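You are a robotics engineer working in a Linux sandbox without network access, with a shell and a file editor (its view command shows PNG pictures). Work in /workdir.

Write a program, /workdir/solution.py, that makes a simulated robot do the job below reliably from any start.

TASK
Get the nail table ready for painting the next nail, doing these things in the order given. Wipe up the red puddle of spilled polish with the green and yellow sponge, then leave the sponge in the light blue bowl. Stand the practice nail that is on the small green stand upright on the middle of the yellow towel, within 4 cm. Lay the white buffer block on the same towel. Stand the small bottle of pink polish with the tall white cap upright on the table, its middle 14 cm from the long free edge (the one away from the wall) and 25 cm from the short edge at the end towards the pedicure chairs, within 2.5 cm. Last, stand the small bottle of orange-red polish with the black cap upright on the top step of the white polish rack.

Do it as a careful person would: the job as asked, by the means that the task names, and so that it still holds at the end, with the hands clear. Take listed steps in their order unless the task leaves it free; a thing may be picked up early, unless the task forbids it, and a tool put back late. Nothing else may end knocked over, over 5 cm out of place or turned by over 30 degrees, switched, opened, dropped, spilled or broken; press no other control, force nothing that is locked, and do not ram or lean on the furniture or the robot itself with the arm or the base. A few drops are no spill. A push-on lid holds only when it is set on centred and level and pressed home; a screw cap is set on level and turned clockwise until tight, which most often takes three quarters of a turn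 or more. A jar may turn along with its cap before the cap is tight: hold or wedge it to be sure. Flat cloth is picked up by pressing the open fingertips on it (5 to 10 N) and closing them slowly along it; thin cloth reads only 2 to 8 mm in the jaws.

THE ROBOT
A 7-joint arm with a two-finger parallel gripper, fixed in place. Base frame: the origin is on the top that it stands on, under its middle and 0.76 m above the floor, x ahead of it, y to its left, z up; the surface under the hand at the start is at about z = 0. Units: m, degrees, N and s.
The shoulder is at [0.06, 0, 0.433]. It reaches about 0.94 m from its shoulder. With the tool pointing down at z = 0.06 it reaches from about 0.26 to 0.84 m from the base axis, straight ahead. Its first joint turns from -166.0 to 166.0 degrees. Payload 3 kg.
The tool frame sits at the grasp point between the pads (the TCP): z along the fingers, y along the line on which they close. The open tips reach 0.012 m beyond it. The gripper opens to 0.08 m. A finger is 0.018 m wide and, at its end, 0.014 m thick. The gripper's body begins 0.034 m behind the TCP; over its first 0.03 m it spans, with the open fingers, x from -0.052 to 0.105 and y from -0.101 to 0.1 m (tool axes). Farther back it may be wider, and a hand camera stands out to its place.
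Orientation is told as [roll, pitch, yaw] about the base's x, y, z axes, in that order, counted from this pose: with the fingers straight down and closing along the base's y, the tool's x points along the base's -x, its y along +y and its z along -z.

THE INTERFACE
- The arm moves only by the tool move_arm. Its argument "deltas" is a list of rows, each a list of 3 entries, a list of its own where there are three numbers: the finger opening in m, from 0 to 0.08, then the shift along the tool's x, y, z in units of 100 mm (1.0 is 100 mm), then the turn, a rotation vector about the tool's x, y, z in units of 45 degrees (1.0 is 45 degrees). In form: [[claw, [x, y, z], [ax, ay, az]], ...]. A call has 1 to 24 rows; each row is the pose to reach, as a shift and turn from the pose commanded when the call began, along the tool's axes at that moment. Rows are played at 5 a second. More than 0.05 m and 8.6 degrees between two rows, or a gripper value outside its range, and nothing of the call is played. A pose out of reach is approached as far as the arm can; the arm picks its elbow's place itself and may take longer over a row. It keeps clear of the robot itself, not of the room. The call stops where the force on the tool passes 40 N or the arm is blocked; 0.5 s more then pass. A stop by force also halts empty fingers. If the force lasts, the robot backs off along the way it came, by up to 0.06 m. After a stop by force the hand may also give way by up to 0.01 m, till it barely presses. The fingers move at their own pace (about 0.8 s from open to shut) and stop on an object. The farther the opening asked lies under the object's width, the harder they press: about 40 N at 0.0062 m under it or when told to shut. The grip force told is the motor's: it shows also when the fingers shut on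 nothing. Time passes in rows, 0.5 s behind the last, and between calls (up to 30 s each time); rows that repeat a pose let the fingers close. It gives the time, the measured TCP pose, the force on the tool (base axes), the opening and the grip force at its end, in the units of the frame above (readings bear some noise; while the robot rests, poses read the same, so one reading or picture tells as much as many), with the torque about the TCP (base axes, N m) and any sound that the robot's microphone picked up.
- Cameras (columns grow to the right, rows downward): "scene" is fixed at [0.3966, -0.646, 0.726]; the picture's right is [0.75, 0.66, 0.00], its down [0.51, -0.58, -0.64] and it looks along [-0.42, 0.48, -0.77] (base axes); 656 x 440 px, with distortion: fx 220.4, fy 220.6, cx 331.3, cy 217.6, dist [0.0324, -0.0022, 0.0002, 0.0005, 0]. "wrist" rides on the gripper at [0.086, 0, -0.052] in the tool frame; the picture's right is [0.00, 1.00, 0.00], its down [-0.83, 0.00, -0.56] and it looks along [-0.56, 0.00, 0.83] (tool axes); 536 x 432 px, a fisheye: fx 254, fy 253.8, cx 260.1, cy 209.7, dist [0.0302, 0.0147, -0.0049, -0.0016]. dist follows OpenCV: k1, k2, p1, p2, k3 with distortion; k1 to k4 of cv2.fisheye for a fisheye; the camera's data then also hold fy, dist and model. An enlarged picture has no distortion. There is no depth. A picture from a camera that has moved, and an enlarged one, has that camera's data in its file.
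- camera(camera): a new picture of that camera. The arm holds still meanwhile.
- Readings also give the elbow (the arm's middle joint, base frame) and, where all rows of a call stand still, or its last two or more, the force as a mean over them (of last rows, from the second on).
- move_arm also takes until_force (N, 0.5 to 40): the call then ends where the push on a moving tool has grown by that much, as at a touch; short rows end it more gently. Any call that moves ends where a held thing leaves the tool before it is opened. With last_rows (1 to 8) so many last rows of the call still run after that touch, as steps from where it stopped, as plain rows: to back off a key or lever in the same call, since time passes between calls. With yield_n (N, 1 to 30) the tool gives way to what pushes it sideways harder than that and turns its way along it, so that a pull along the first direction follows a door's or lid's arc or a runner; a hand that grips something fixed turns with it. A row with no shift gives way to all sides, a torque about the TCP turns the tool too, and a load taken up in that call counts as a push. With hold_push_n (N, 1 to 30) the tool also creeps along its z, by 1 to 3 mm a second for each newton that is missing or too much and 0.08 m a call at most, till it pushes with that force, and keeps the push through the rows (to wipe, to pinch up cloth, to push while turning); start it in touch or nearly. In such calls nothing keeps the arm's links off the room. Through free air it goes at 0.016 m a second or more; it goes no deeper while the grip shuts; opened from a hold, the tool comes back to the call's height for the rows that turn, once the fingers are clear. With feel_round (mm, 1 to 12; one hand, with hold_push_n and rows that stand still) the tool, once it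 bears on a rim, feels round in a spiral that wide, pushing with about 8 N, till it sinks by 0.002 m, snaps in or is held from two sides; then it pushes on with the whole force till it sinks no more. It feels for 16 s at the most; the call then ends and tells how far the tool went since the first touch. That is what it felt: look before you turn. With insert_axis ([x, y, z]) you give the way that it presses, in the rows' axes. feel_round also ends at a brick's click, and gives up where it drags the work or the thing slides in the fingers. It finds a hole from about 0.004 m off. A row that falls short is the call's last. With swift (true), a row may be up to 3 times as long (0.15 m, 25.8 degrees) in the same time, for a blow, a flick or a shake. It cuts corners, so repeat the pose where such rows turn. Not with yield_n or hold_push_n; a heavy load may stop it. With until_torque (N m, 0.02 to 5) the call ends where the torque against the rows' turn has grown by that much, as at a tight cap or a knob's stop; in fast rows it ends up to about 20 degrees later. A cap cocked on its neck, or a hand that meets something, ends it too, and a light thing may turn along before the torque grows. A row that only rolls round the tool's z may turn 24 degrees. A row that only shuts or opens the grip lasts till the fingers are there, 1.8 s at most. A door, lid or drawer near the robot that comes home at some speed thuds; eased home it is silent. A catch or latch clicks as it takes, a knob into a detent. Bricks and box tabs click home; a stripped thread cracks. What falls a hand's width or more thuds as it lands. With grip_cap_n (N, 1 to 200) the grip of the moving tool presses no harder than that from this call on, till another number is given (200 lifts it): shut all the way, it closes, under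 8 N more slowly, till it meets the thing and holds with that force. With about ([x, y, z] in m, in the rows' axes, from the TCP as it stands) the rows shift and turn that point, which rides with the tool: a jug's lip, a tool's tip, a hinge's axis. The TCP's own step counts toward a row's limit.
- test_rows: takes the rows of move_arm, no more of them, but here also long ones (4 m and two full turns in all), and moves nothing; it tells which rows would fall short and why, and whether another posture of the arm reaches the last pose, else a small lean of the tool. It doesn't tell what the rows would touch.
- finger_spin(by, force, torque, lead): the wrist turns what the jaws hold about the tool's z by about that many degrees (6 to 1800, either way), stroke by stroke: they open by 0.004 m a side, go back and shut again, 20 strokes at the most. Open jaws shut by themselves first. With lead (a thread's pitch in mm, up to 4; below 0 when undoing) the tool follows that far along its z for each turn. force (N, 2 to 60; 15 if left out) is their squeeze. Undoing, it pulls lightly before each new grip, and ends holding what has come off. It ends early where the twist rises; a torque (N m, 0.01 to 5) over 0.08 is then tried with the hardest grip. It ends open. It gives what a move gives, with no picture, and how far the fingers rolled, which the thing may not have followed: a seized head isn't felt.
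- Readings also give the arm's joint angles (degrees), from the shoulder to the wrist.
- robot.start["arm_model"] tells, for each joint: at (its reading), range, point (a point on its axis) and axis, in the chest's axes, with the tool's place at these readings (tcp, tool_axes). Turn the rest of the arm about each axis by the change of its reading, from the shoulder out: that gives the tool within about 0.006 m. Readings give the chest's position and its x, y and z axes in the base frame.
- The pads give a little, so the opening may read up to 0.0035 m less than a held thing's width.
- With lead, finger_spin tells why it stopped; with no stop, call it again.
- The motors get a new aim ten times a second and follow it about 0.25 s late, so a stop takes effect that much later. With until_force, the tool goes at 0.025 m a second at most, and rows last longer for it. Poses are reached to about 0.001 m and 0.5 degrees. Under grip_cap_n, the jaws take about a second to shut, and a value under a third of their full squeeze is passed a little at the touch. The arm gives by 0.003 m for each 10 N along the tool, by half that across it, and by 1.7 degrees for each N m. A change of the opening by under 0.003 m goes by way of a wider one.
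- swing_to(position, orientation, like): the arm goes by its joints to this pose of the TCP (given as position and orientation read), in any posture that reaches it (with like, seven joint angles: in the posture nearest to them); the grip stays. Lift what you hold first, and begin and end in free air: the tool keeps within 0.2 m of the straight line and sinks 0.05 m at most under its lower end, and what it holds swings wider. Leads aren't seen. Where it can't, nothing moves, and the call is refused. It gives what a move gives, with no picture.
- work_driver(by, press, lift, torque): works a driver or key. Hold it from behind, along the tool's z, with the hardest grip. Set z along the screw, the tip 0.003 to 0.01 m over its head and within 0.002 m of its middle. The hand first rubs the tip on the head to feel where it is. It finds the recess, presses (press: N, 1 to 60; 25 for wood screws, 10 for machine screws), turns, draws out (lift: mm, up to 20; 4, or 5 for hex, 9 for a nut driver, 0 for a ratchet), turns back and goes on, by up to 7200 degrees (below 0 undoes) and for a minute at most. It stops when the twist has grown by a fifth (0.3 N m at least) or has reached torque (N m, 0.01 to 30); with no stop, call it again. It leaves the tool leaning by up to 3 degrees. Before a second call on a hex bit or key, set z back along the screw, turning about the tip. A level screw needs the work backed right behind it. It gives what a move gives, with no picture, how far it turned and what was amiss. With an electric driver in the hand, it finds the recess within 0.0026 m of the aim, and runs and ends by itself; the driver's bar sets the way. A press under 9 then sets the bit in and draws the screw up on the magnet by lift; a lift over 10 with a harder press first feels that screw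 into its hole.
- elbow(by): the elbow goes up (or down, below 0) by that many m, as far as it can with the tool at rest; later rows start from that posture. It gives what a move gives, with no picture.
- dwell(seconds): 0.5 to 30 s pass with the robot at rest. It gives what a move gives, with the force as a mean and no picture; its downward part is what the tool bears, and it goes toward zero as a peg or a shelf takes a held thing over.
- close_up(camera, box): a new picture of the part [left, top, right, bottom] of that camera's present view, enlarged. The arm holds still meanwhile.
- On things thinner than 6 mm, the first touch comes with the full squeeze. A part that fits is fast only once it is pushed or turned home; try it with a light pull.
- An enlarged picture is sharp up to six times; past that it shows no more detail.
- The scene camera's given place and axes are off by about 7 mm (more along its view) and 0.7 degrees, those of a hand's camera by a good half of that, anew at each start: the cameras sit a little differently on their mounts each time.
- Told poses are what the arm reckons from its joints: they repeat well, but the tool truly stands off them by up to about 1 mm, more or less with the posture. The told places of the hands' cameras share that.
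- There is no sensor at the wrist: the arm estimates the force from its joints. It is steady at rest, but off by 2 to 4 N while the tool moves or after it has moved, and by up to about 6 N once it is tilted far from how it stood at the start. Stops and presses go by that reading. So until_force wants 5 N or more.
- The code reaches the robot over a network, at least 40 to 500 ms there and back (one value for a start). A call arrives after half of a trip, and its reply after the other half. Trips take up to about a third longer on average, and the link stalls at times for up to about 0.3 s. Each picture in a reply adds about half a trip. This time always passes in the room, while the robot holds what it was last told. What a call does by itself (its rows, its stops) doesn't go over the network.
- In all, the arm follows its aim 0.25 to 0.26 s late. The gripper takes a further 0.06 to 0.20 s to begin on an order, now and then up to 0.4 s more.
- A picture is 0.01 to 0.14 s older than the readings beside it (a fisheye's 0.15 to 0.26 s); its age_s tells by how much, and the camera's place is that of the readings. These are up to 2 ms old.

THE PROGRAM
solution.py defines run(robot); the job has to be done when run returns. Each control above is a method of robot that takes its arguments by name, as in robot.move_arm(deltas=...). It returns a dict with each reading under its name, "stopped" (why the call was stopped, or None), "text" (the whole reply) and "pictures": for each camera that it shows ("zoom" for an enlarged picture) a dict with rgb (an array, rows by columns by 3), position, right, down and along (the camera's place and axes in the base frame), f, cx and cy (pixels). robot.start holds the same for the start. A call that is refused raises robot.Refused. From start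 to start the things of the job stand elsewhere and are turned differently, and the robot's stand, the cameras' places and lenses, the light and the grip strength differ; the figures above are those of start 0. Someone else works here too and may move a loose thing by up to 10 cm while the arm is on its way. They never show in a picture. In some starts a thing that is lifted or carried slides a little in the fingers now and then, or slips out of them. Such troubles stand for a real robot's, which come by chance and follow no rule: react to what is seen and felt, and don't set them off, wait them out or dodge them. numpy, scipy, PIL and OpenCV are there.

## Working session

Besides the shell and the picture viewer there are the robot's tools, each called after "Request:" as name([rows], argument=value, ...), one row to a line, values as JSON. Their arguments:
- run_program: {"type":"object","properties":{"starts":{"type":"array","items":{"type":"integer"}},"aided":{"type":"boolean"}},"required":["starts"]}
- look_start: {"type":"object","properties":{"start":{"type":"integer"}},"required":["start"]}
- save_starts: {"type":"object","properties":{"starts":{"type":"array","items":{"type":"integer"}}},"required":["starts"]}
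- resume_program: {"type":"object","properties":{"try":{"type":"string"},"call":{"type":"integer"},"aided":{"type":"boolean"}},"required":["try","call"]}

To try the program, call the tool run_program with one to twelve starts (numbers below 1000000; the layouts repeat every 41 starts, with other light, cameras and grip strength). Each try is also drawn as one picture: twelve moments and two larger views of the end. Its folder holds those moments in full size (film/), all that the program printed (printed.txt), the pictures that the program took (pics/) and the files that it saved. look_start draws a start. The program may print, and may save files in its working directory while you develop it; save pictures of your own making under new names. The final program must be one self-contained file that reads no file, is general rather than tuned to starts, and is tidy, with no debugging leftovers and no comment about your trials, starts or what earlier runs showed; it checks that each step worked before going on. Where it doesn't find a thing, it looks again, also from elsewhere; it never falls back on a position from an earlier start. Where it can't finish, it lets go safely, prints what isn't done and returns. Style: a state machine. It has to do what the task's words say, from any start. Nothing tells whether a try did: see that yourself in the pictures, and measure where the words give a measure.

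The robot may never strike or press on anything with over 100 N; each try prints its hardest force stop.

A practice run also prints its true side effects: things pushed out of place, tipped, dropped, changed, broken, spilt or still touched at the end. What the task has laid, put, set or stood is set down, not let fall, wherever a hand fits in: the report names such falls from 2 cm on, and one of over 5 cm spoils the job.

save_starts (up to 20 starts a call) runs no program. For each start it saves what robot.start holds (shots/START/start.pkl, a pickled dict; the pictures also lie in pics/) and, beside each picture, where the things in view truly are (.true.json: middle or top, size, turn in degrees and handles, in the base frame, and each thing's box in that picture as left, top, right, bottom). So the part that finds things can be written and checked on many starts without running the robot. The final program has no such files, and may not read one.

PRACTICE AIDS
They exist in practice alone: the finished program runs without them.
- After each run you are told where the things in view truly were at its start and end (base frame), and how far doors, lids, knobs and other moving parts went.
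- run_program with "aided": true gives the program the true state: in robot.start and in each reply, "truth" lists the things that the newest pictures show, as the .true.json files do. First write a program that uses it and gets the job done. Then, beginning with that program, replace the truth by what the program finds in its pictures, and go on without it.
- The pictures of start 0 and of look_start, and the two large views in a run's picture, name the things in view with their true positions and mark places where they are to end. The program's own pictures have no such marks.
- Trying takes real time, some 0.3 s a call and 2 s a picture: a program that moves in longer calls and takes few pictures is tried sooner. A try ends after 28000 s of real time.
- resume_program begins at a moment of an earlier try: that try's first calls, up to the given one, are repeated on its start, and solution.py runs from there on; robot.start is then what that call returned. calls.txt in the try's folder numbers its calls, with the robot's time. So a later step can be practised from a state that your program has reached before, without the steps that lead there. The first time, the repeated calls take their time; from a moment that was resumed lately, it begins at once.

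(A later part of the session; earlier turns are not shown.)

```bash
cd /workdir; cat src/c_table.py src/d_arm.py
```

```text
# --------------------------------------------------------------------------------------------------- the table
# The table's frame has its origin at the corner of the long free edge and the end by the pedicure chairs, which
# is the left end as one faces the wall. Its x points to the wall and its y to the left: the table lies at y < 0.

def level_grid(xs, ys, z=0.0):
    return np.dstack(np.meshgrid(xs, ys, [z], indexing='ij'))


def share_seen(views, colours, points):
    """For each point, the share of the views with it in sight that show one of these colours there."""
    hits = sum(view.sample(np.any([view.mask(c) for c in colours], 0), points).astype(float) for view in views)
    return hits / np.maximum(sum(view.sample(view.valid, points).astype(float) for view in views), 1)


def guess_table(views):
    """The table's frame, roughly: where a top of its size covers most table and least floor, and meets the wall."""
    cell, half = 0.01, 150
    ticks = cell * np.arange(-half, half + 1)
    top, floor, wall = (share_seen(views, colours, level_grid(ticks, ticks))
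                        for colours in (('table', 'yellow'), ('floor',), ('wall',)))
    depth, length = round(TABLE_DEPTH / cell), round(TABLE_LENGTH / cell)
    fits = []
    for degrees in range(0, 360, 2):
        spin = cv2.getRotationMatrix2D((half, half), -degrees, 1.0)
        inside, behind = (cv2.warpAffine(image, spin, top.shape) for image in (top - floor - wall, wall - floor))
        score = cv2.boxFilter(inside, -1, (length, depth), anchor=(length - 1, 0), normalize=False)
        score[:-depth] += cv2.boxFilter(behind, -1, (length, 15), anchor=(length - 1, 0), normalize=False)[depth:]
        i, j = np.unravel_index(score.argmax(), score.shape)
        fits.append((score[i, j], degrees, ticks[i], ticks[j]))
    score, degrees, x, y = max(fits)
    if score < 0.2 * depth * length:
        raise Trouble('the table is not in sight')
    return level_pose(0, 0, 0, np.radians(degrees)) @ level_pose(x, y)


def table_edge(views, frame, along, place):
    """Offset and slope of the step from table to no table; place(along, outward) gives table coordinates."""
    outward = np.arange(-0.15, 0.15, 0.002)
    points = np.dstack(np.broadcast_arrays(*place(along[:, None], outward), 0.0))
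    share = share_seen(views, ('table', 'yellow'), frame.apply(points))
    step = ndimage.correlate1d(share, np.r_[np.ones(10), -np.ones(10)] / 10, mode='nearest')
    clear = step.max(1) > 0.5
    along, across = along[clear], outward[step.argmax(1)][clear] - 0.001
    lines = [np.polyfit(along[[i, j]], across[[i, j]], 1)
             for i, j in itertools.combinations(range(0, len(along), 4), 2) if along[j] - along[i] > 0.1]
    lines = [line for line in lines if abs(line[0]) < 0.08]
    if not lines:
        raise Trouble("the table's edge is not in sight")
    on_line = max((abs(np.polyval(line, along) - across) < 0.004 for line in lines), key=np.sum)
    return np.polyfit(along[on_line], across[on_line], 1)[::-1]


def fit_table(views, frame):
    """Sets a rough frame of the table true on the free edge and on the end."""
    for _ in range(2):
        offset, slope = table_edge(views, frame, np.arange(-TABLE_LENGTH, 0, 0.01), lambda along, out: (-out, along))
        frame = frame @ level_pose(-offset, 0, 0, np.arctan(slope))
    offset, slope = table_edge(views, frame, np.arange(0.02, TABLE_DEPTH - 0.1, 0.005), lambda *place: place)
    return frame @ level_pose(0, offset + slope * TABLE_DEPTH / 3)


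def is_on_table(frame, points, margin=0.0):
    x, y, _ = np.moveaxis(frame.local(points), -1, 0)
    return within(x, margin, TABLE_DEPTH - margin) & within(-y, margin, TABLE_LENGTH - margin)


class Chart:
    """A grid of cells over the table, for maps of what lies and stands on it."""
    CELL = 0.004
    TALLEST = 0.22          # taken for the height of what no view shows

    def __init__(self, table):
        self.table = table
        self.frame = table @ level_pose(-0.3, -TABLE_LENGTH - 0.1)
        self.points = self.frame.apply(level_grid(np.arange(0, TABLE_DEPTH + 0.31, self.CELL),
                                                  np.arange(0, TABLE_LENGTH + 0.2, self.CELL)))
        self.shape = self.points.shape[:2]
        self.on_table = is_on_table(table, self.points)

    def cells(self, points):
        cells = np.rint(self.frame.local(points)[..., :2] / self.CELL).astype(np.int32)
        return cells[..., 0].clip(0, self.shape[0] - 1), cells[..., 1].clip(0, self.shape[1] - 1)

    def grown(self, cover, margin):
        size = 2 * round(margin / self.CELL) + 1
        return cv2.dilate(cover.astype(np.uint8), cv2.getStructuringElement(cv2.MORPH_ELLIPSE, (size, size))) > 0

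    def footprint(self, points, margin=0.0):
        """The cells under the convex hull of some points."""
        hull = cv2.convexHull(np.rint(self.frame.local(points)[:, 1::-1] / self.CELL * 16).astype(np.int32))
        return self.grown(cv2.fillConvexPoly(np.zeros(self.shape, np.uint8), hull, 1, cv2.LINE_8, 4), margin)

    def background(self, view, flat):
        """The pixels that show the bare table, the wall, the floor or the flat things at these cells."""
        ground = view.ground()
        on_table, behind = is_on_table(self.table, ground, -0.01), self.table.local(ground)[..., 0] > TABLE_DEPTH
        clear = (on_table & view.mask('table') | behind & view.mask('wall')
                 | ~on_table & ~behind & view.mask('floor')
                 | flat[self.cells(ground)] & (view.mask('yellow') | view.mask('reddish')))
        return cv2.erode(clear.astype(np.uint8), np.ones((3, 3), np.uint8)) > 0

    def carve(self, views, flat):
        """Heights of what stands on the table: each column ends where the views show a gap in it."""
        backgrounds = [self.background(view, flat) for view in views]
        heights = np.zeros(self.shape, np.float32)
        growing = is_on_table(self.table, self.points, 0.02) & ~self.footprint(box_corners(*PLATE), 0.012)
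        for z in np.arange(0.008, self.TALLEST, 0.008):
            points = self.points[growing] + z * UP
            empty = np.any([view.sample(clear, points) for view, clear in zip(views, backgrounds)], 0)
            heights[growing] = np.where(empty, heights[growing], z)
            growing &= heights > z - 0.02
        heights = cv2.morphologyEx(heights, cv2.MORPH_OPEN, np.ones((3, 3), np.uint8))
        return heights * self.grown(heights > 0.015, 0.008)

    def long_marks(self, views):
        """The cells of the patches that don't look like the table and are too long for spots of paint."""
        marked = (share_seen(views, ('table',), self.points + 0.003 * UP) < 0.55) & self.on_table
        labels, _ = ndimage.label(self.grown(marked & ~self.footprint(box_corners(*PLATE), 0.05), 0.004))
        lengths = [0] + [max(side.stop - side.start for side in box) for box in ndimage.find_objects(labels)]
        return np.take(lengths, labels) * self.CELL > 0.04


def patches_touching(cover, region):
    labels, _ = ndimage.label(cover)
    return cover & np.isin(labels, labels[region])


def find_puddle(views, chart):
    """The cells of the largest flat red patch on the table."""
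    labels, count = ndimage.label((share_seen(views, ('red',), chart.points) > 0.6) & chart.on_table)
    areas = np.bincount(labels.ravel(), minlength=2)[1:] * chart.CELL ** 2
    if areas.max() < 0.0008:
        raise Trouble('the puddle is not in sight')
    return labels == 1 + areas.argmax()


def find_slot(views, rack):
    """From where to where along the rack its top step is free."""
    along = np.arange(-0.16, 0.161, 0.004)
    above_step = np.stack(np.meshgrid(along, [-0.008, 0.0, 0.008], TOP_STEP + np.arange(0.008, 0.07, 0.008),
                                      indexing='ij'), -1)[..., [1, 0, 2]]
    clear = share_seen(views, ('white', 'wall', 'table'), rack.apply(above_step)).mean((1, 2))
    labels, count = ndimage.label(clear > 0.75 * clear.max())
    free = along[labels == 1 + np.bincount(labels)[1:].argmax()]
    if np.ptp(free) < 0.05:
        raise Trouble("no free place is in sight on the rack's top step")
    return free[0], free[-1]


# ----------------------------------------------------------------------------------------------------- the arm

SHOULDER = np.array([0.06, 0.0])


def to_station(tools):
    """Tool poses as azimuth, radius and height from the first joint's axis, twist of the wrist, and tilt."""
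    x, y = np.moveaxis(tools.p[..., :2] - SHOULDER, -1, 0)
    azimuth = np.arctan2(y, x)
    twist = wrap(azimuth - tools.yaw + np.pi / 4) - np.pi / 4
    return np.stack([azimuth, np.hypot(x, y), tools.p[..., 2], twist,
                     np.arctan2(tools.R[..., 2, 0], -tools.R[..., 2, 2])], -1)


def from_station(stations):
    azimuth, radius, height, twist, tilt = np.asarray(stations).T
    return Pose(np.stack([SHOULDER[0] + radius * np.cos(azimuth), SHOULDER[1] + radius * np.sin(azimuth), height], -1),
                tool_axes(azimuth - twist, tilt))


def straight(start, goal, step=0.005):
    """Poses on the straight way from one pose to another, the first left out."""
    count = 1 + int(max(start.distance_to(goal) / step, start.angle_to(goal) / 0.04))
    shares = np.arange(1, count + 1)[:, None] / count
    spin = Rotation.from_matrix(start.R.T @ goal.R).as_rotvec()
    return Pose(start.p + shares * (goal.p - start.p), start.R @ Rotation.from_rotvec(shares * spin).as_matrix())


class Linkage:
    """The arm's kinematics, for many postures at once."""

    def __init__(self, start):
        model, chest = start['arm_model'], np.array(start['chest position'])
        self.at = np.radians(model['at'])
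        self.low, self.high = np.radians(model['range']).T
        self.low[4], self.high[4] = -1.9, 1.9       # farther round, the wrist would be turned over
        self.points, self.axes = np.array(model['point']) + chest, unit(np.array(model['axis']))
        self.tool = Pose(np.array(model['tcp']) + chest, Rotation.from_matrix(model['tool_axes']).inv().as_matrix())

    def forward(self, angles):
        """The tool's poses, and a point on each joint's axis and the axis itself."""
        link, points, axes = stack([BASE] * len(angles)), [], []
        for point, axis, angle in zip(self.points, self.axes, (angles - self.at).T):
            points.append(link.p + link.R @ point)
            axes.append(link.R @ axis)
            spin = Rotation.from_rotvec(np.outer(angle, axis)).as_matrix()
            link = link @ Pose(point - spin @ point, spin)
        return link @ self.tool, np.stack(points, 1), np.stack(axes, 1)

    def solve(self, tools):
        """Joint angles for these poses, elbow up and wrist not turned over, and whether each pose is reached."""
        angles, misses = self.descend(tools, 40.0)
        again = np.flatnonzero((misses > 0.002) | (abs(angles[:, 4]) > 1.3) | (abs(angles[:, 2]) > 0.3))
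        if len(again):
            others, other_misses = self.descend(tools[again], -25.0)
            is_easier = self.strain(others) < self.strain(angles[again])
            better = (other_misses < 0.002) & ((misses[again] > 0.002) | is_easier)
            angles[again[better]], misses[again[better]] = others[better], other_misses[better]
        return angles, misses < 0.002

    def descend(self, tools, wrist_bend):
        """Damped least squares from a posture with this bend of the wrist, in degrees."""
        angles = np.tile(np.radians([0.0, 20, 0, 130, 0, wrist_bend, 0]), (len(tools), 1))
        angles[:, [0, 6]] = to_station(tools)[:, [0, 3]]
        angles, misses = angles.clip(self.low, self.high), np.ones(len(tools))
        for _ in range(30):
            busy = misses > 0.0005
            if not busy.any():
                break
            now, points, axes = self.forward(angles[busy])
            error = np.c_[tools.p[busy] - now.p, 0.15 * np.cross(now.R, tools.R[busy], axis=1).sum(-1)]
            jacobian = np.dstack([np.cross(axes, now.p[:, None] - points), 0.3 * axes])
            slack = np.minimum(angles[busy] - self.low, self.high - angles[busy])
            weighted = jacobian * ((slack / 0.25).clip(0.01, 1) * [1, 1, 0.15, 1, 1, 1, 1])[..., None]
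            gram = jacobian.swapaxes(1, 2) @ weighted + 1e-4 * np.eye(6)
            step = (weighted @ np.linalg.solve(gram, error[..., None]))[..., 0]
            step *= np.minimum(1, 0.35 / (abs(step).max(1, keepdims=True) + 1e-9))
            angles[busy] = (angles[busy] + step).clip(self.low, self.high)
            misses[busy] = np.linalg.norm(error, axis=1)
        return angles, misses

    def strain(self, angles):
        """Grows as a joint nears its stop, the arm its full stretch, and as elbow and wrist turn aside."""
        slack = np.minimum(angles - self.low, self.high - angles)
        stops = (np.clip(1 - slack / [0.3, 0.3, 0.3, 0.2, 0.3, 0.3, 0.4], 0, None) ** 2).sum(1)
        stretch = np.clip(1.1 - angles[:, 3], 0, None) ** 2
        return 10 * stops + 25 * stretch + 2 * abs(angles[:, 2]) + 0.5 * angles[:, 4] ** 2


class Arm:
    """The robot's controls, in terms of poses."""

    def __init__(self, robot):
        self.robot = robot
        self.claw = OPEN
        self.read(robot.start)

    def read(self, reply):
        self.pose = Pose(np.array(reply['position'], float),
                         Rotation.from_euler('xyz', reply['orientation'], degrees=True).as_matrix() @ TOOL_DOWN)
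        self.gap = reply['finger_gap']
        self.joints = np.radians(reply['joint angles'])
        self.stopped = reply.get('stopped')

    def rows(self, poses):
        shifts = self.pose.inverse() @ poses
        turns = Rotation.from_matrix(shifts.R).as_rotvec(degrees=True)
        return [[self.claw, (10 * shift).tolist(), (spin / 45).tolist()] for shift, spin in zip(shifts.p, turns)]

    def play(self, poses, **options):
        """Moves through poses, one to a row. Tells whether it got through without a stop."""
        for first in range(0, len(poses), 20):
            self.read(self.robot.move_arm(deltas=self.rows(poses[first:first + 20]), **options))
            if self.stopped or self.pose.distance_to(poses[:first + 20][-1]) > 0.008:
                return False
        return True

    def follow(self, path, step=0.04, **options):
        """Moves along closely spaced poses, in rows no longer than the step."""
        kept, last = [], self.pose
        for index in range(len(path) - 1):
            if last.distance_to(path[index + 1]) > step or last.angle_to(path[index + 1]) > np.radians(7.5):
                kept.append(index)
                last = path[index]
        return self.play(path[kept + [len(path) - 1]], **options)

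    def move_to(self, goal, step=0.03, **options):
        return self.follow(straight(self.pose, goal, min(step, 0.005)), step, **options)

    def set_fingers(self, opening, **options):
        self.claw = float(opening)
        self.play(stack([self.pose] * 2), **options)

    def swing(self, goal, angles):
        """Goes to a pose in the posture of these angles or, if that is refused, straight. Tells if it got there."""
        orientation = Rotation.from_matrix(goal.R @ TOOL_DOWN).as_euler('xyz', degrees=True)
        try:
            self.read(self.robot.swing_to(position=goal.p.tolist(), orientation=orientation.tolist(),
                                          like=np.degrees(angles).tolist()))
        except self.robot.Refused:
            self.move_to(goal)
        return not self.stopped and self.pose.distance_to(goal) < 0.015

    def picture(self):
        time.sleep(0.25)        # a picture is up to this much older than the call
        return self.robot.camera(camera='wrist')['pictures']['wrist']
```

```bash
cd /workdir; cat src/e_plan.py src/f_scene.py
```

```text
# ---------------------------------------------------------------------------------------------------- planning

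HAND_POINTS = np.vstack([box_surface(low, high, 0.015) for low, high in HAND_BOXES + CAMERA_BOXES])
WRIST_POINTS = rings(*[(0.046, z) for z in np.arange(-0.15, -0.29, -0.04)])
WRIST_ORBIT = rings((0.088, -0.207))        # where the wrist's middle may come to lie when the wrist is straight
NO_POINTS = np.zeros((0, 3))
HOVER = 0.08            # how far before a grip or a set-down the hand stops to look
BLOCKED = 1000.0        # the cost of a pose that would touch something or is out of reach


def hand_points(gap):
    return np.vstack([box_surface(low, high, 0.01) for low, high in finger_boxes(gap)] + [HAND_POINTS, WRIST_POINTS])


def meets_table(tools, gap):
    def lowest(boxes):
        return tools.apply(np.vstack([box_corners(*box) for box in boxes]))[..., 2].min(-1)

    return (lowest(HAND_BOXES + CAMERA_BOXES) < 0.008) | (lowest(finger_boxes(gap)) < 0.0005)


def backed_off(tools, distance):
    """The poses from which the hand comes to these: back along a line halfway between its own axis and plumb."""
    return tools.shifted(distance * unit(UP - tools.R[..., 2]))


def crowding(clearance, wanted=0.025):
    return (np.clip(1 - clearance / wanted, 0, None) * 3) ** 2


def hops(a, b):
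    """How many swings the way from one station to another is worth."""
    return abs((b - a) / [min(0.9, 0.35 / max(a[1], b[1])), 0.22, 0.22, 1.3, 0.7]).max()


class Room:
    """How far points are from the wall, the robot's stand and what stands on the table, up to 0.08 m."""
    REACH, LEVELS = 20, 150

    def __init__(self, chart):
        self.chart = chart
        levels = chart.CELL * np.arange(self.LEVELS)[:, None, None]
        fixed = (TABLE_DEPTH - chart.table.local(chart.points)[..., 0]).clip(0).astype(np.float32) ** 2
        for low, high in STAND_BOXES:
            level_part = box_distance(chart.points[..., :2], low[:2], high[:2]).clip(0) ** 2
            plumb_part = np.maximum(low[2] - levels, levels - high[2]).clip(0) ** 2
            fixed = np.minimum(fixed, level_part.astype(np.float32) + plumb_part.astype(np.float32))
        self.fixed = np.minimum(fixed / chart.CELL ** 2, self.REACH ** 2).astype(np.uint16)
        self.squares = self.fixed

    def furnish(self, heights):
        self.squares = self.fixed.copy()
        rises = np.arange(self.REACH, dtype=np.uint16)[:, None, None] ** 2
        for level in range(1, 1 + round(heights.max() / self.chart.CELL)):
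            free = (heights < (level - 0.5) * self.chart.CELL).astype(np.uint8)
            level_part = (cv2.distanceTransform(free, cv2.DIST_L2, 5).clip(0, self.REACH) ** 2).astype(np.uint16)
            above = self.squares[level:level + self.REACH]
            np.minimum(above, level_part + rises[:len(above)], out=above)
        np.minimum(self.squares[0], self.squares[1], out=self.squares[0])

    def distance(self, points):
        """For points in the chart's frame."""
        x, y, z = np.moveaxis(np.rint(points / self.chart.CELL).astype(np.int32), -1, 0)
        return self.squares.take(np.ravel_multi_index((z, x, y), self.squares.shape, mode='clip'))

    def clearance_at(self, points):
        """For each row of points in the base frame, their least distance."""
        return np.sqrt(self.distance(self.chart.frame.local(points)).min(-1)) * self.chart.CELL

    def clearance(self, poses, points):
        """For each pose, the least distance of these points of its frame."""
        poses = self.chart.frame.inverse() @ poses
        squares = [self.distance(poses[first:first + 200].apply(points)).min(1, initial=self.REACH ** 2)
                   for first in range(0, len(poses), 200)]
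        return np.sqrt(np.concatenate(squares + [[]])) * self.chart.CELL


@dataclass
class Site:
    """The poses that a thing may have where the hand works on it, and what takes up room there."""
    stances: Pose
    gap: float
    load: np.ndarray                    # the thing's points that have to stay clear, in its own frame
    sweep: tuple = ()                   # shifts of the thing, in its own frame, that belong to the work
    preference: np.ndarray = 0.0        # a cost for each stance
    skew: float = 0.0                   # by which the closing fingers turn the thing

    def tools(self, grips):
        return self.stances[:, None] @ Pose(grips.p, turn('z', self.skew) @ grips.R)


class Planner:
    def __init__(self, linkage, room):
        self.linkage, self.room = linkage, room
        self.shunned = []           # tool poses that the hand failed to get to

    def forearm_clearance(self, angles):
        _, points, axes = self.linkage.forward(angles)
        elbow, wrist, across = points[:, 3], points[:, 5], axes[:, 5]
        middles = [wrist + share * (elbow - wrist) + side * across for share in (0, 0.2, 0.4) for side in (-0.06, 0.06)]
        return self.room.clearance_at(np.stack(middles, 1)) - 0.055

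    def posture_cost(self, tools):
        angles, reached = self.linkage.solve(tools)
        clearance = self.forearm_clearance(angles)
        straightness = np.clip(1 - abs(angles[:, 5]) / 0.45, 0, 1)
        orbit = self.room.clearance(tools, WRIST_ORBIT) - 0.055
        return (self.linkage.strain(angles) + crowding(clearance) + straightness * (1 + crowding(orbit))
                + BLOCKED * (~reached | (clearance < 0.004)))

    def site_costs(self, site, grips, now):
        """The cost of each stance (rows) with each grip (columns); grips are tool poses in the thing's frame."""
        tools, stances = site.tools(grips).flat(), (site.tools(grips) @ grips.inverse()).flat()
        hand = hand_points(site.gap)
        cost = 0.3 * abs(to_station(tools)[:, 3] - to_station(now)[3])
        cost += BLOCKED * meets_table(tools, site.gap)
        for pose in self.shunned:
            cost += 60 * ((tools.distance_to(pose) < HOVER + 0.01) & (tools.angle_to(pose) < 0.3))
        shifts = [backed_off(tools, distance).p - tools.p for distance in (0.0, 0.02, 0.045, HOVER)]
        hand_room, load_room = np.ones((2, len(tools)))
        for shift in shifts + [stances.R @ np.array(stroke) for stroke in site.sweep]:
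            free = (cost < BLOCKED) & (hand_room > 0.003)
            hand_room[free] = np.minimum(hand_room[free], self.room.clearance(tools.shifted(shift)[free], hand))
            load = self.room.clearance(stances.shifted(shift)[free], site.load)
            load_room[free] = np.minimum(load_room[free], load)
            cost[free] += 20 * (load < 0.003)
        cost += crowding(hand_room) + BLOCKED * (hand_room < 0.003) + 0.5 * crowding(load_room, 0.015)
        for poses in (tools, backed_off(tools, HOVER)):
            free = cost < BLOCKED
            if free.any():
                cost[free] += 0.5 * self.posture_cost(poses[free]) ** 1.2
        return cost.reshape(-1, len(grips)) + np.reshape(site.preference, (-1, 1))

    def path(self, start, angles, goal, points, loaded):
        """The pairs of pose and posture through which the arm swings to a goal; none if no way is free.

        It goes up, round the first joint and down, as low as is safe if it is loaded. What is checked against the
        room is the way that these points of the tool's frame take as the joints turn evenly from stop to stop and,
        as a loaded arm may not be let turn them so, also the straight way.
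        """
        ends, routes = to_station(stack([start, goal])), []
        for cruise, (near, far) in itertools.product((0.0, 0.13, 0.16, 0.19, 0.23, 0.28, 0.34),
                                                     ((0.0, 1.0), (0.3, 0.58), (0.35, 0.4))):
            raised = np.maximum(ends, [-np.inf, near, cruise, -np.inf, -np.inf])
            drawn_in = np.minimum(raised, [np.inf, far, np.inf, np.inf, np.inf])
            stops = [ends[0]]
            for corner in raised[0], drawn_in[0], drawn_in[1], raised[1]:
                if min(hops(stops[-1], corner), hops(corner, ends[1])) > 0.08:
                    stops += list(np.linspace(stops[-1], corner, 2 + int(hops(stops[-1], corner)))[1:])
            stops += list(np.linspace(stops[-1], ends[1], 2 + int(hops(stops[-1], ends[1])))[1:])
            if not any(np.array_equal(stops[1:], route) for route in routes):
                routes.append(np.array(stops[1:]))
        postures, reached = self.linkage.solve(from_station(np.vstack(routes)))
        postures[~reached], options = np.nan, []
        for route, stops in zip(routes, np.split(postures, np.cumsum([len(route) for route in routes]))):
            if np.isfinite(stops).all():
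                options.append((self.way_cost(np.vstack([angles, stops]), points, loaded), route, stops))
        cost, route, stops = min(options, key=lambda option: option[0], default=(BLOCKED, None, None))
        return list(zip(from_station(route), stops)) if cost < BLOCKED else []

    def way_cost(self, stops, points, loaded):
        angles = np.vstack([np.linspace(a, b, 2 + int(abs((b - a) / [1, 1, 1.5, 1.5, 3, 3, 4]).max() / 0.02))
                            for a, b in zip(stops, stops[1:])])
        tools, corners = self.linkage.forward(angles)[0], self.linkage.forward(stops)[0]
        over_table = tools.p[:, 2] + (tools.R[:, 2] @ points.T).min(1) - 0.02
        clearance = np.minimum.reduce([self.room.clearance(tools, points), self.forearm_clearance(angles) + 0.015,
                                       over_table])
        least = min(0.01, clearance[0], clearance[-1])
        if loaded:
            chords = stack([straight(a, b, 0.015) for a, b in zip(corners, corners[1:])])
            clearance = np.r_[clearance, self.room.clearance(chords, points)]
        if clearance.min() < least:
            return BLOCKED
        wrist_flips = (abs(np.diff(stops, axis=0)).max(1) > 1.6).sum()
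        return min(0.3 * crowding(clearance, 0.04).sum() + 0.02 * len(angles) + 0.5 * len(stops)
                   + loaded * (15 * tools.p[:, 2].mean() + 2 * wrist_flips), BLOCKED - 1)


# ------------------------------------------------------------------------------------------------ what is known

THINGS = (TOWEL, RACK, BOWL, SPONGE, NAIL, BUFFER, PINK, CORAL)
FOUND = 0.55            # the least agreement of the views for a thing to count as found
SURE = 0.7              # the same where something else was mapped


class Scene:
    """What is known of the table and of the things on it."""

    def __init__(self, table):
        self.table = table
        self.chart = Chart(table)
        self.room = Room(self.chart)
        self.clutter = self.chart.on_table * np.float32(Chart.TALLEST)
        self.litter = None              # the chart's cells on which something lies, however flat
        self.is_mapped = False
        self.poses = {}
        self.puddle = None
        self.slot = None

    def is_in(self, thing, point):
        """Whether a point lies over or under one of the known things."""
        if thing not in self.poses:
            return False
        place, corners = self.poses[thing].local(point)[:2], thing.points[:, :2]
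        return np.hypot(*place) < 0.05 if thing is BOWL else box_distance(place, corners.min(0), corners.max(0)) < 0

    def at_rest(self, pose):
        """The upright pose on whatever lies under this one."""
        if self.is_in(RACK, pose.p) and self.poses[RACK].local(pose.p)[0] > -0.03:
            height = TOP_STEP
        else:
            height = BOWL_SEAT if self.is_in(BOWL, pose.p) else TOWEL_TOP if self.is_in(TOWEL, pose.p) else 0.0
        return level_pose(*pose.p[:2], height, pose.yaw)

    def locate(self, thing, views, near=None, radius=0.14, may_have_fallen=False):
        """Looks for a thing, all over the table or round a pose, and keeps its pose. Tells whether it is found."""
        def is_possible(pose):
            if not is_on_table(self.table, pose.p) or near is not None and pose.distance_to(near) > radius:
                return False
            return pose.R[:, 0] @ self.table.R[:, 0] > 0 if thing is RACK else not self.is_in(RACK, pose.p)

        candidates = [] if near is None else [near]
        if near is None or near.is_upright:
            seen = [guess for view in views for guess in guesses(thing, view) if is_possible(guess)]
            candidates += seen if thing in (TOWEL, RACK, BOWL) else map(self.at_rest, seen)
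        pose, score = find(thing, views, candidates, may_have_fallen)
        if score < FOUND or self.is_mapped and score < SURE and self.clutter[self.chart.cells(pose.p)] > 0:
            return False
        if near is not None and near.is_upright and pose.is_upright and thing is not RACK:
            symmetry = 360 if thing.is_round else 4 if thing is TOWEL else 2
            pose = level_pose(*pose.p, near.yaw + wrap(symmetry * (pose.yaw - near.yaw)) / symmetry)
        self.poses[thing] = pose
        if self.is_mapped and thing is not TOWEL:
            self.clutter[self.chart.footprint(pose.apply(thing.points))] = 0
        return True

    def notice_moves(self, view, but):
        """Looks again for the things at whose places this view shows bare table."""
        for thing, pose in list(self.poses.items()):
            if thing not in (but, TOWEL, RACK) and view.sample(view.valid, pose.apply(thing.points)).all():
                if Outline(view, thing, pose).see_through(pose) > 0.5:
                    self.locate(thing, [view], pose)

    def map_clutter(self, views):
        """Maps what stands and lies on the table besides the known things."""
        chart = self.chart
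        towel = chart.footprint(self.poses[TOWEL].apply(TOWEL.points), 0.024)
        self.clutter = chart.carve(views, towel | chart.grown(self.puddle, 0.012))
        known, fringe = np.zeros((2, *chart.shape), bool)
        for thing, pose in self.poses.items():
            points = pose.apply(thing.points)
            known |= chart.footprint(points, 0.024 if thing is TOWEL else 0.008)
            fringe |= chart.footprint(points, 0.06 if thing in (BOWL, RACK) else 0.028)
        self.clutter *= patches_touching((self.clutter > 0) & ~known, ~fringe)
        self.litter = patches_touching(chart.long_marks(views) & ~known & ~chart.grown(self.puddle, 0.012), ~fringe)
        self.is_mapped = True

    def solids(self, thing):
        """The convex bodies that a known thing takes up, as points in its own frame."""
        if thing is BOWL:
            rim = rings((0.062, 0.056), (0.072, 0.056)).reshape(2, -1, 3)
            return [rim[:, [index - 1, index]].reshape(-1, 3) for index in range(rim.shape[1])]
        solids = [points for _, points in thing.parts]
        if thing is RACK:
            top = TOP_STEP + BOTTLE_HEIGHT
            solids.append(box_corners((-0.078, -0.15, 0.0), (-0.046, 0.15, 0.012 + BOTTLE_HEIGHT)))
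            solids += [box_corners((-0.014, low, 0.0), (0.016, high, top))
                       for low, high in ((-0.16, self.slot[0] - 0.006), (self.slot[1] + 0.006, 0.16)) if high > low]
        return solids

    def furnish(self, without=None, trim=0.0):
        """Makes the room hold the known things, but for one, and the clutter, whose heights err on the tall side."""
        heights = np.maximum(self.clutter - np.float32(trim), self.clutter.clip(None, 0.03))
        for thing, pose in self.poses.items():
            if thing not in (without, TOWEL):
                for points in map(pose.apply, self.solids(thing)):
                    np.maximum(heights, self.chart.footprint(points) * np.float32(points[:, 2].max()), out=heights)
        self.room.furnish(heights)
```

```bash
cd /workdir; sed -n 1,300p src/g_job.py
```

```text
# ----------------------------------------------------------------------------------------------------- the job

PINK_PLACE = (0.14, -0.25, 0.0)         # in the table's frame
STROKE = 0.035                          # of the sponge, to each side
REGRIP = 45.0                           # the cost of setting a thing down on the way to take it anew
DRAG = 25.0                             # the cost of sliding a flat thing into the open first
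SETBACKS = 8                            # allowed for each chore
MOST_STEPS = 120

# Where the hand looks from: x, y and z in the table's frame, and yaw to it and tilt in degrees.
LOOKOUTS = ((0.38, -1.02, 0.36, -90, 5), (0.42, -1.18, 0.33, 30, 5), (0.47, -0.98, 0.33, 90, 0),
            (0.50, -0.75, 0.31, 180, 0), (0.30, -0.42, 0.40, 90, 12), (0.26, -0.26, 0.33, 20, 0),
            (0.50, -0.52, 0.31, -40, 0), (0.56, -0.72, 0.27, 0, 8))


@dataclass(frozen=True)
class Chore:
    """A thing to be moved, and how it is held."""
    thing: Thing
    words: str
    base: Thing                         # what it goes on or in, or None for the table
    size: tuple                         # length and width of the part between the fingers
    gaps: tuple                         # least and most that the fingers read when they hold it
    force: float
    height: float                       # of the grip above its foot
    offsets: tuple = (0.0,)             # of the grip along the thing
    skews: tuple = (0,)                 # by which the closing fingers may turn it, in degrees
    lever: float = None                 # if it may be dragged: least way from finger to leading edge, in its heights

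    def grips(self):
        """The tool's possible poses in the thing's frame, and a cost for each."""
        offset, tilt = (grid.ravel() for grid in np.meshgrid(self.offsets, np.radians(range(-50, 61, 10))))
        height = np.maximum(self.height, 0.0015 + 0.012 * np.cos(tilt) + 0.009 * abs(np.sin(tilt)))
        grips = Pose(np.c_[offset, 0 * offset, height], tool_axes(0.0, tilt))
        room = box_distance(grips.apply(HAND_POINTS), self.thing.points.min(0), self.thing.points.max(0)).min(1)
        usable = (room > 0.004) & ~meets_table(grips, OPEN)
        return grips[usable], ((tilt / 0.35) ** 2 + (offset / 0.015) ** 2)[usable]

    def presses(self, direction):
        """The same for the shut fingertips pressed on its top, where it can be slid this way without tipping."""
        (length, width, height), across = self.thing.size, self.thing.size[1] / 2 - 0.02
        x, y, yaw, tilt = (grid.ravel() for grid in np.meshgrid(
            [-0.03, -0.015, 0.0, 0.015], [-across, 0.0, across] if across > 0 else [0.0], YAWS[::2],
            np.radians([-25, -12, 12, 25, 35])))
        spots = np.c_[x, y] * np.where(direction < 0, -1, 1)
        levers = ([length / 2, width / 2] - np.c_[x, y]) / (height * abs(direction) + 1e-9)
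        axes = tool_axes(yaw, tilt)
        edges = axes @ np.c_[-0.009 * np.sign(tilt), 0 * tilt, 0 * tilt + 0.012][..., None]
        presses = Pose(np.c_[spots, 0 * tilt + height] - edges[..., 0], axes)
        steady = levers.min(1) > self.lever
        return presses[steady], ((tilt / 0.4) ** 2 + (x / 0.02) ** 2 + 6 / levers.min(1))[steady]

    def opening(self, skew=0.0, play=0.02):
        length, width = self.size
        sine, cosine = abs(np.sin(skew)), np.cos(skew)
        return min(OPEN, play + min((width + 0.018 * sine) / cosine, length * sine + width * cosine))


CHORES = (Chore(SPONGE, 'leave the sponge in the bowl', BOWL, (0.092, 0.06), (0.028, 0.064), 10, 0.025,
                (-0.03, -0.02, -0.01, 0.0, 0.01, 0.02, 0.03), lever=1.3),
          Chore(NAIL, 'stand the practice nail on the middle of the towel', TOWEL, (0.023, 0.016), (0.008, 0.03), 15,
                0.024, skews=(0, 20, -20, 40, -40, 60, -60, 75, -75, 90)),
          Chore(BUFFER, 'lay the buffer block on the towel', TOWEL, (0.09, 0.025), (0.02, 0.029), 20, 0.016,
                (-0.03, -0.015, 0.0, 0.015, 0.03), (0, 20, -20, 35, -35), lever=0.45),
          Chore(PINK, 'stand the pink polish at its place', None, (0.022, 0.022), (0.014, 0.025), 20, 0.058),
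          Chore(CORAL, "stand the orange-red polish on the rack's top step", RACK, (0.022, 0.022), (0.014, 0.025), 20,
                0.058))


@dataclass
class Approach:
    """A way to take a thing, or to slide it by a shift."""
    cost: float
    goal: Pose
    opening: float
    hold: Pose = None                   # the tool's pose in the thing's frame
    must_regrip: bool = False
    shift: np.ndarray = None


class State(Enum):
    """Each state but the last is a method of Job, which gives the next state."""
    SURVEY = auto()
    SEARCH = auto()
    REACH = auto()
    DRAG = auto()
    GRIP = auto()
    PUT_ASIDE = auto()
    WIPE = auto()
    CHECK_WIPE = auto()
    CARRY = auto()
    SET_DOWN = auto()
    CHECK_PLACE = auto()
    REVIEW = auto()
    RECOVER = auto()
    GIVE_UP = auto()
    WITHDRAW = auto()
    DONE = auto()


class Job:
    def __init__(self, robot):
        self.robot, self.arm, self.linkage = robot, Arm(robot), Linkage(robot.start)
        picture = robot.start['pictures']['wrist']
        self.lens = Lens(picture)
        self.eye = self.arm.pose.local(picture['position'])
        self.scene = self.planner = None
        self.chores = list(CHORES)          # still to do
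        self.spill = None                   # the chart's cells that are still red
        self.wipes = 0
        self.held = None                    # the tool's pose in the frame of the thing that it holds
        self.approach = None
        self.goal, self.opening = None, OPEN    # where the hand is to go down to, and how wide it is open there
        self.setbacks = self.drags = 0

    @property
    def chore(self):
        return self.chores[0]

    @property
    def must_wipe(self):
        return self.spill is None or self.spill.any()

    def run(self):
        state = State.SURVEY
        for step in itertools.count():
            if state is State.DONE:
                break
            if step == MOST_STEPS:
                state = State.GIVE_UP
            try:
                state = getattr(self, state.name.lower())()
            except (Trouble, self.robot.Refused) as trouble:
                print(f'{state.name}: {trouble}')
                self.setbacks += 1
                if state in (State.GIVE_UP, State.WITHDRAW):
                    state = State.DONE
                else:
                    state = State.RECOVER if self.setbacks <= SETBACKS else State.GIVE_UP
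        undone = ['wipe up the puddle'] * bool(self.must_wipe) + [chore.words for chore in self.chores]
        print('Not done: ' + '; '.join(undone) + '.' if undone else 'The table is ready.')

    # ---- looking and moving

    def look(self):
        tool = self.arm.pose
        screens = [(tool, box) for box in finger_boxes(self.arm.gap) + HAND_BOXES[:3]]
        screens += [(BASE, box) for box in STAND_BOXES]
        if self.held is not None:
            points = self.chore.thing.points
            screens.append((tool @ self.held.inverse(), (points.min(0) - 0.003, points.max(0) + 0.003)))
        return View(self.arm.picture(), self.lens, screens)

    def is_holding(self):
        return self.arm.claw == 0 and within(self.arm.gap, *self.chore.gaps)

    def check_hold(self):
        if self.held is not None and not self.is_holding():
            raise Trouble(f'the {self.chore.thing.name} has left the fingers')

    def shun(self, goal, why):
        """Gives up a way of the hand, and makes later plans keep off its goal."""
        self.planner.shunned.append(goal)
        raise Trouble(why)

    def travel(self, goal):
        arm, points = self.arm, hand_points(self.arm.gap)
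        if self.held is not None:
            points = np.vstack([points, self.held.local(self.chore.thing.bulk)])
        self.scene.furnish(None if self.held is None else self.chore.thing)
        stops = self.planner.path(arm.pose, arm.joints, goal, points, self.held is not None)
        if not stops:
            self.shun(goal, 'there is no free way')
        for pose, angles in stops:
            arrived = arm.swing(pose, angles)
            self.check_hold()
            if not arrived:
                self.shun(goal, f'the hand did not get there ({arm.stopped})')

    def back_off(self, distance=HOVER):
        self.arm.move_to(backed_off(self.arm.pose, distance), 0.02)

    def choose(self, site, grips, grip_costs=0.0):
        """The best stance at a site, and the grip that goes with it."""
        costs = self.planner.site_costs(site, grips, self.arm.pose) + grip_costs
        stance, grip = np.unravel_index(costs.argmin(), costs.shape)
        if costs[stance, grip] >= BLOCKED:
            raise Trouble('the hand has no room there, or cannot reach it')
        return site.stances[stance], grips[grip]

    def bring_to(self, site):
        """Brings the held thing over the best of a site's stances, which it gives."""
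        self.scene.furnish(self.chore.thing)
        stance, _ = self.choose(site, self.held[None])
        self.goal, self.opening = stance @ self.held, site.gap
        self.travel(backed_off(self.goal, HOVER))
        return stance

    def look_at(self, point, others=(), distance=0.28):
        """Takes a view of a point from where nothing hides it, away from the other views."""
        axes = tool_axes(0.0, np.radians([-20, 0, 20, 40]))
        aim = unit(np.array([-0.3 if self.held is None else -0.05, 0.0, 1.0]))
        grips = Pose(-axes @ (self.eye + distance * aim), axes)
        stances = level_pose(*point, YAWS[::2])
        self.scene.furnish(None if self.held is None else self.chore.thing)
        eyes = (stances[:, None] @ grips).apply(self.eye[None])
        sight_lines = point + np.linspace(0.35, 0.6, 8)[:, None] * (eyes - point)
        costs = 20.0 * (self.scene.room.clearance_at(sight_lines) < 0.008)
        for view in others:
            costs += 15 * np.exp(-np.linalg.norm(eyes[..., 0, :] - view.camera.p, axis=-1) / 0.1)
        stance, grip = self.choose(Site(stances, self.arm.gap, NO_POINTS), grips, costs + [1, 0, 0.5, 2])
        self.travel(stance @ grip)
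        return self.look()

    def look_all_round(self):
        """Takes a view from each lookout, drawn into the arm's easy reach."""
        views = []
        for x, y, z, yaw, tilt in LOOKOUTS:
            tool = self.scene.table @ Pose(np.array([x, y, z]), tool_axes(np.radians(yaw), np.radians(tilt)))
            self.travel(from_station(to_station(tool).clip([-2, 0.33, 0, -3.3, -1], [2, 0.62, 1, 1.7, 1])))
            views.append(self.look())
        return views

    def look_for(self, thing, radius, distance=0.28):
        """Takes views from two or more sides till a thing is found near its last place. Tells whether it is."""
        last, views = self.scene.poses[thing], []
        last = last if last.is_upright else self.scene.at_rest(last)
        for _ in range(4):
            views.append(self.look_at(last.p, views, distance))
            if len(views) > 1 and self.scene.locate(thing, views, last, radius, may_have_fallen=True):
                return True
        return False

    def feel_way(self, goal, step, force):
        """Moves to a goal till a touch stops the hand twice at one place; the force reading also jumps by itself."""
        for attempt in range(4):
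            before = self.arm.pose
            if self.arm.move_to(goal, step, until_force=force) or attempt and before.distance_to(self.arm.pose) < 0.003:
                return

    def touch_down(self):
        """Lowers the hand to the goal, and on till it or what it holds is felt to rest."""
        arm, goal = self.arm, self.goal
        arm.move_to(backed_off(goal, 0.03), 0.02)
        self.check_hold()
        way = stack([straight(arm.pose, goal.shifted(0.012 * UP)),
                     straight(goal.shifted(0.012 * UP), goal.shifted(-0.012 * UP), 0.002)])
        arm.follow(way, 0.004, until_force=5)
        self.check_hold()
        if arm.pose.p[2] > goal.p[2] + 0.003:
            arm.move_to(goal.shifted(-0.012 * UP), 0.003, until_force=5)
            self.check_hold()
        if arm.pose.p[2] > goal.p[2] + (0.022 if arm.stopped else 0.003):
            self.shun(goal, f'the hand did not get down ({arm.stopped})')

    def let_go(self):
        thing = self.chore.thing
        if thing is SPONGE:
            self.arm.move_to(self.arm.pose.shifted(0.006 * UP))     # lets it spring back
        self.scene.poses[thing] = self.scene.at_rest(self.arm.pose @ self.held.inverse())
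        self.arm.set_fingers(self.opening)
        self.held = None
        self.back_off()

    # ---- where things go

    def wipe_site(self):
        cells = self.scene.chart.points[self.spill]
        stances = level_pose(*(cells.min(0) + cells.max(0)) / 2, YAWS)
        breadth = np.ptp(stances.inverse().apply(cells)[..., 1], axis=1)
        sweep = list(itertools.product((-STROKE, STROKE), (-0.014, 0.014), (0.0,)))
        return Site(stances, 0.05, SPONGE.bulk, sweep, 100 * breadth)

    def place_site(self):
        chore, poses = self.chore, self.scene.poses
        gap, load = min(chore.gaps[1] + 0.012, 0.072), chore.thing.bulk
        if chore.thing is SPONGE:
            return Site(poses[BOWL] @ level_pose(0, 0, BOWL_SEAT, YAWS), gap, NO_POINTS)
        if chore.thing is NAIL:
            short, yaw = (grid.ravel() for grid in np.meshgrid([0.0, 0.012, 0.022, 0.03], YAWS))
            spots = poses[TOWEL].p[:2] + short[:, None] * unit(SHOULDER - poses[TOWEL].p[:2])
            return Site(level_pose(*spots.T, TOWEL_TOP, yaw), gap, load, preference=(short / 0.01) ** 2)
        if chore.thing is BUFFER:
            x, y, yaw = (grid.ravel() for grid in np.meshgrid(*[[-0.07, 0.0, 0.07]] * 2, YAWS[::3]))
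            stances = level_pose(x, y, TOWEL_TOP, yaw)[np.hypot(x, y) > 0]
            return Site(poses[TOWEL] @ stances, gap, load,
                        preference=60 * abs(stances.apply(load)[..., :2]).max((1, 2)).clip(0.09))
        if chore.thing is PINK:
            return Site(self.scene.table @ level_pose(*PINK_PLACE, YAWS), gap, load)
        along = np.mean(self.scene.slot)
        return Site(poses[RACK] @ level_pose(0, along, TOP_STEP, YAWS), gap, load[load[:, 2] > 0.02])

    def spare_site(self):
        """Bare places on the table with room all round, near the hand."""
        scene, chart = self.scene, self.scene.chart
        scene.furnish(self.chore.thing)
        covered = chart.grown(chart.footprint(scene.poses[TOWEL].apply(TOWEL.points)) | self.spill | scene.litter, 0.065)
        spots = chart.points[::6, ::6][~covered[::6, ::6]]
```

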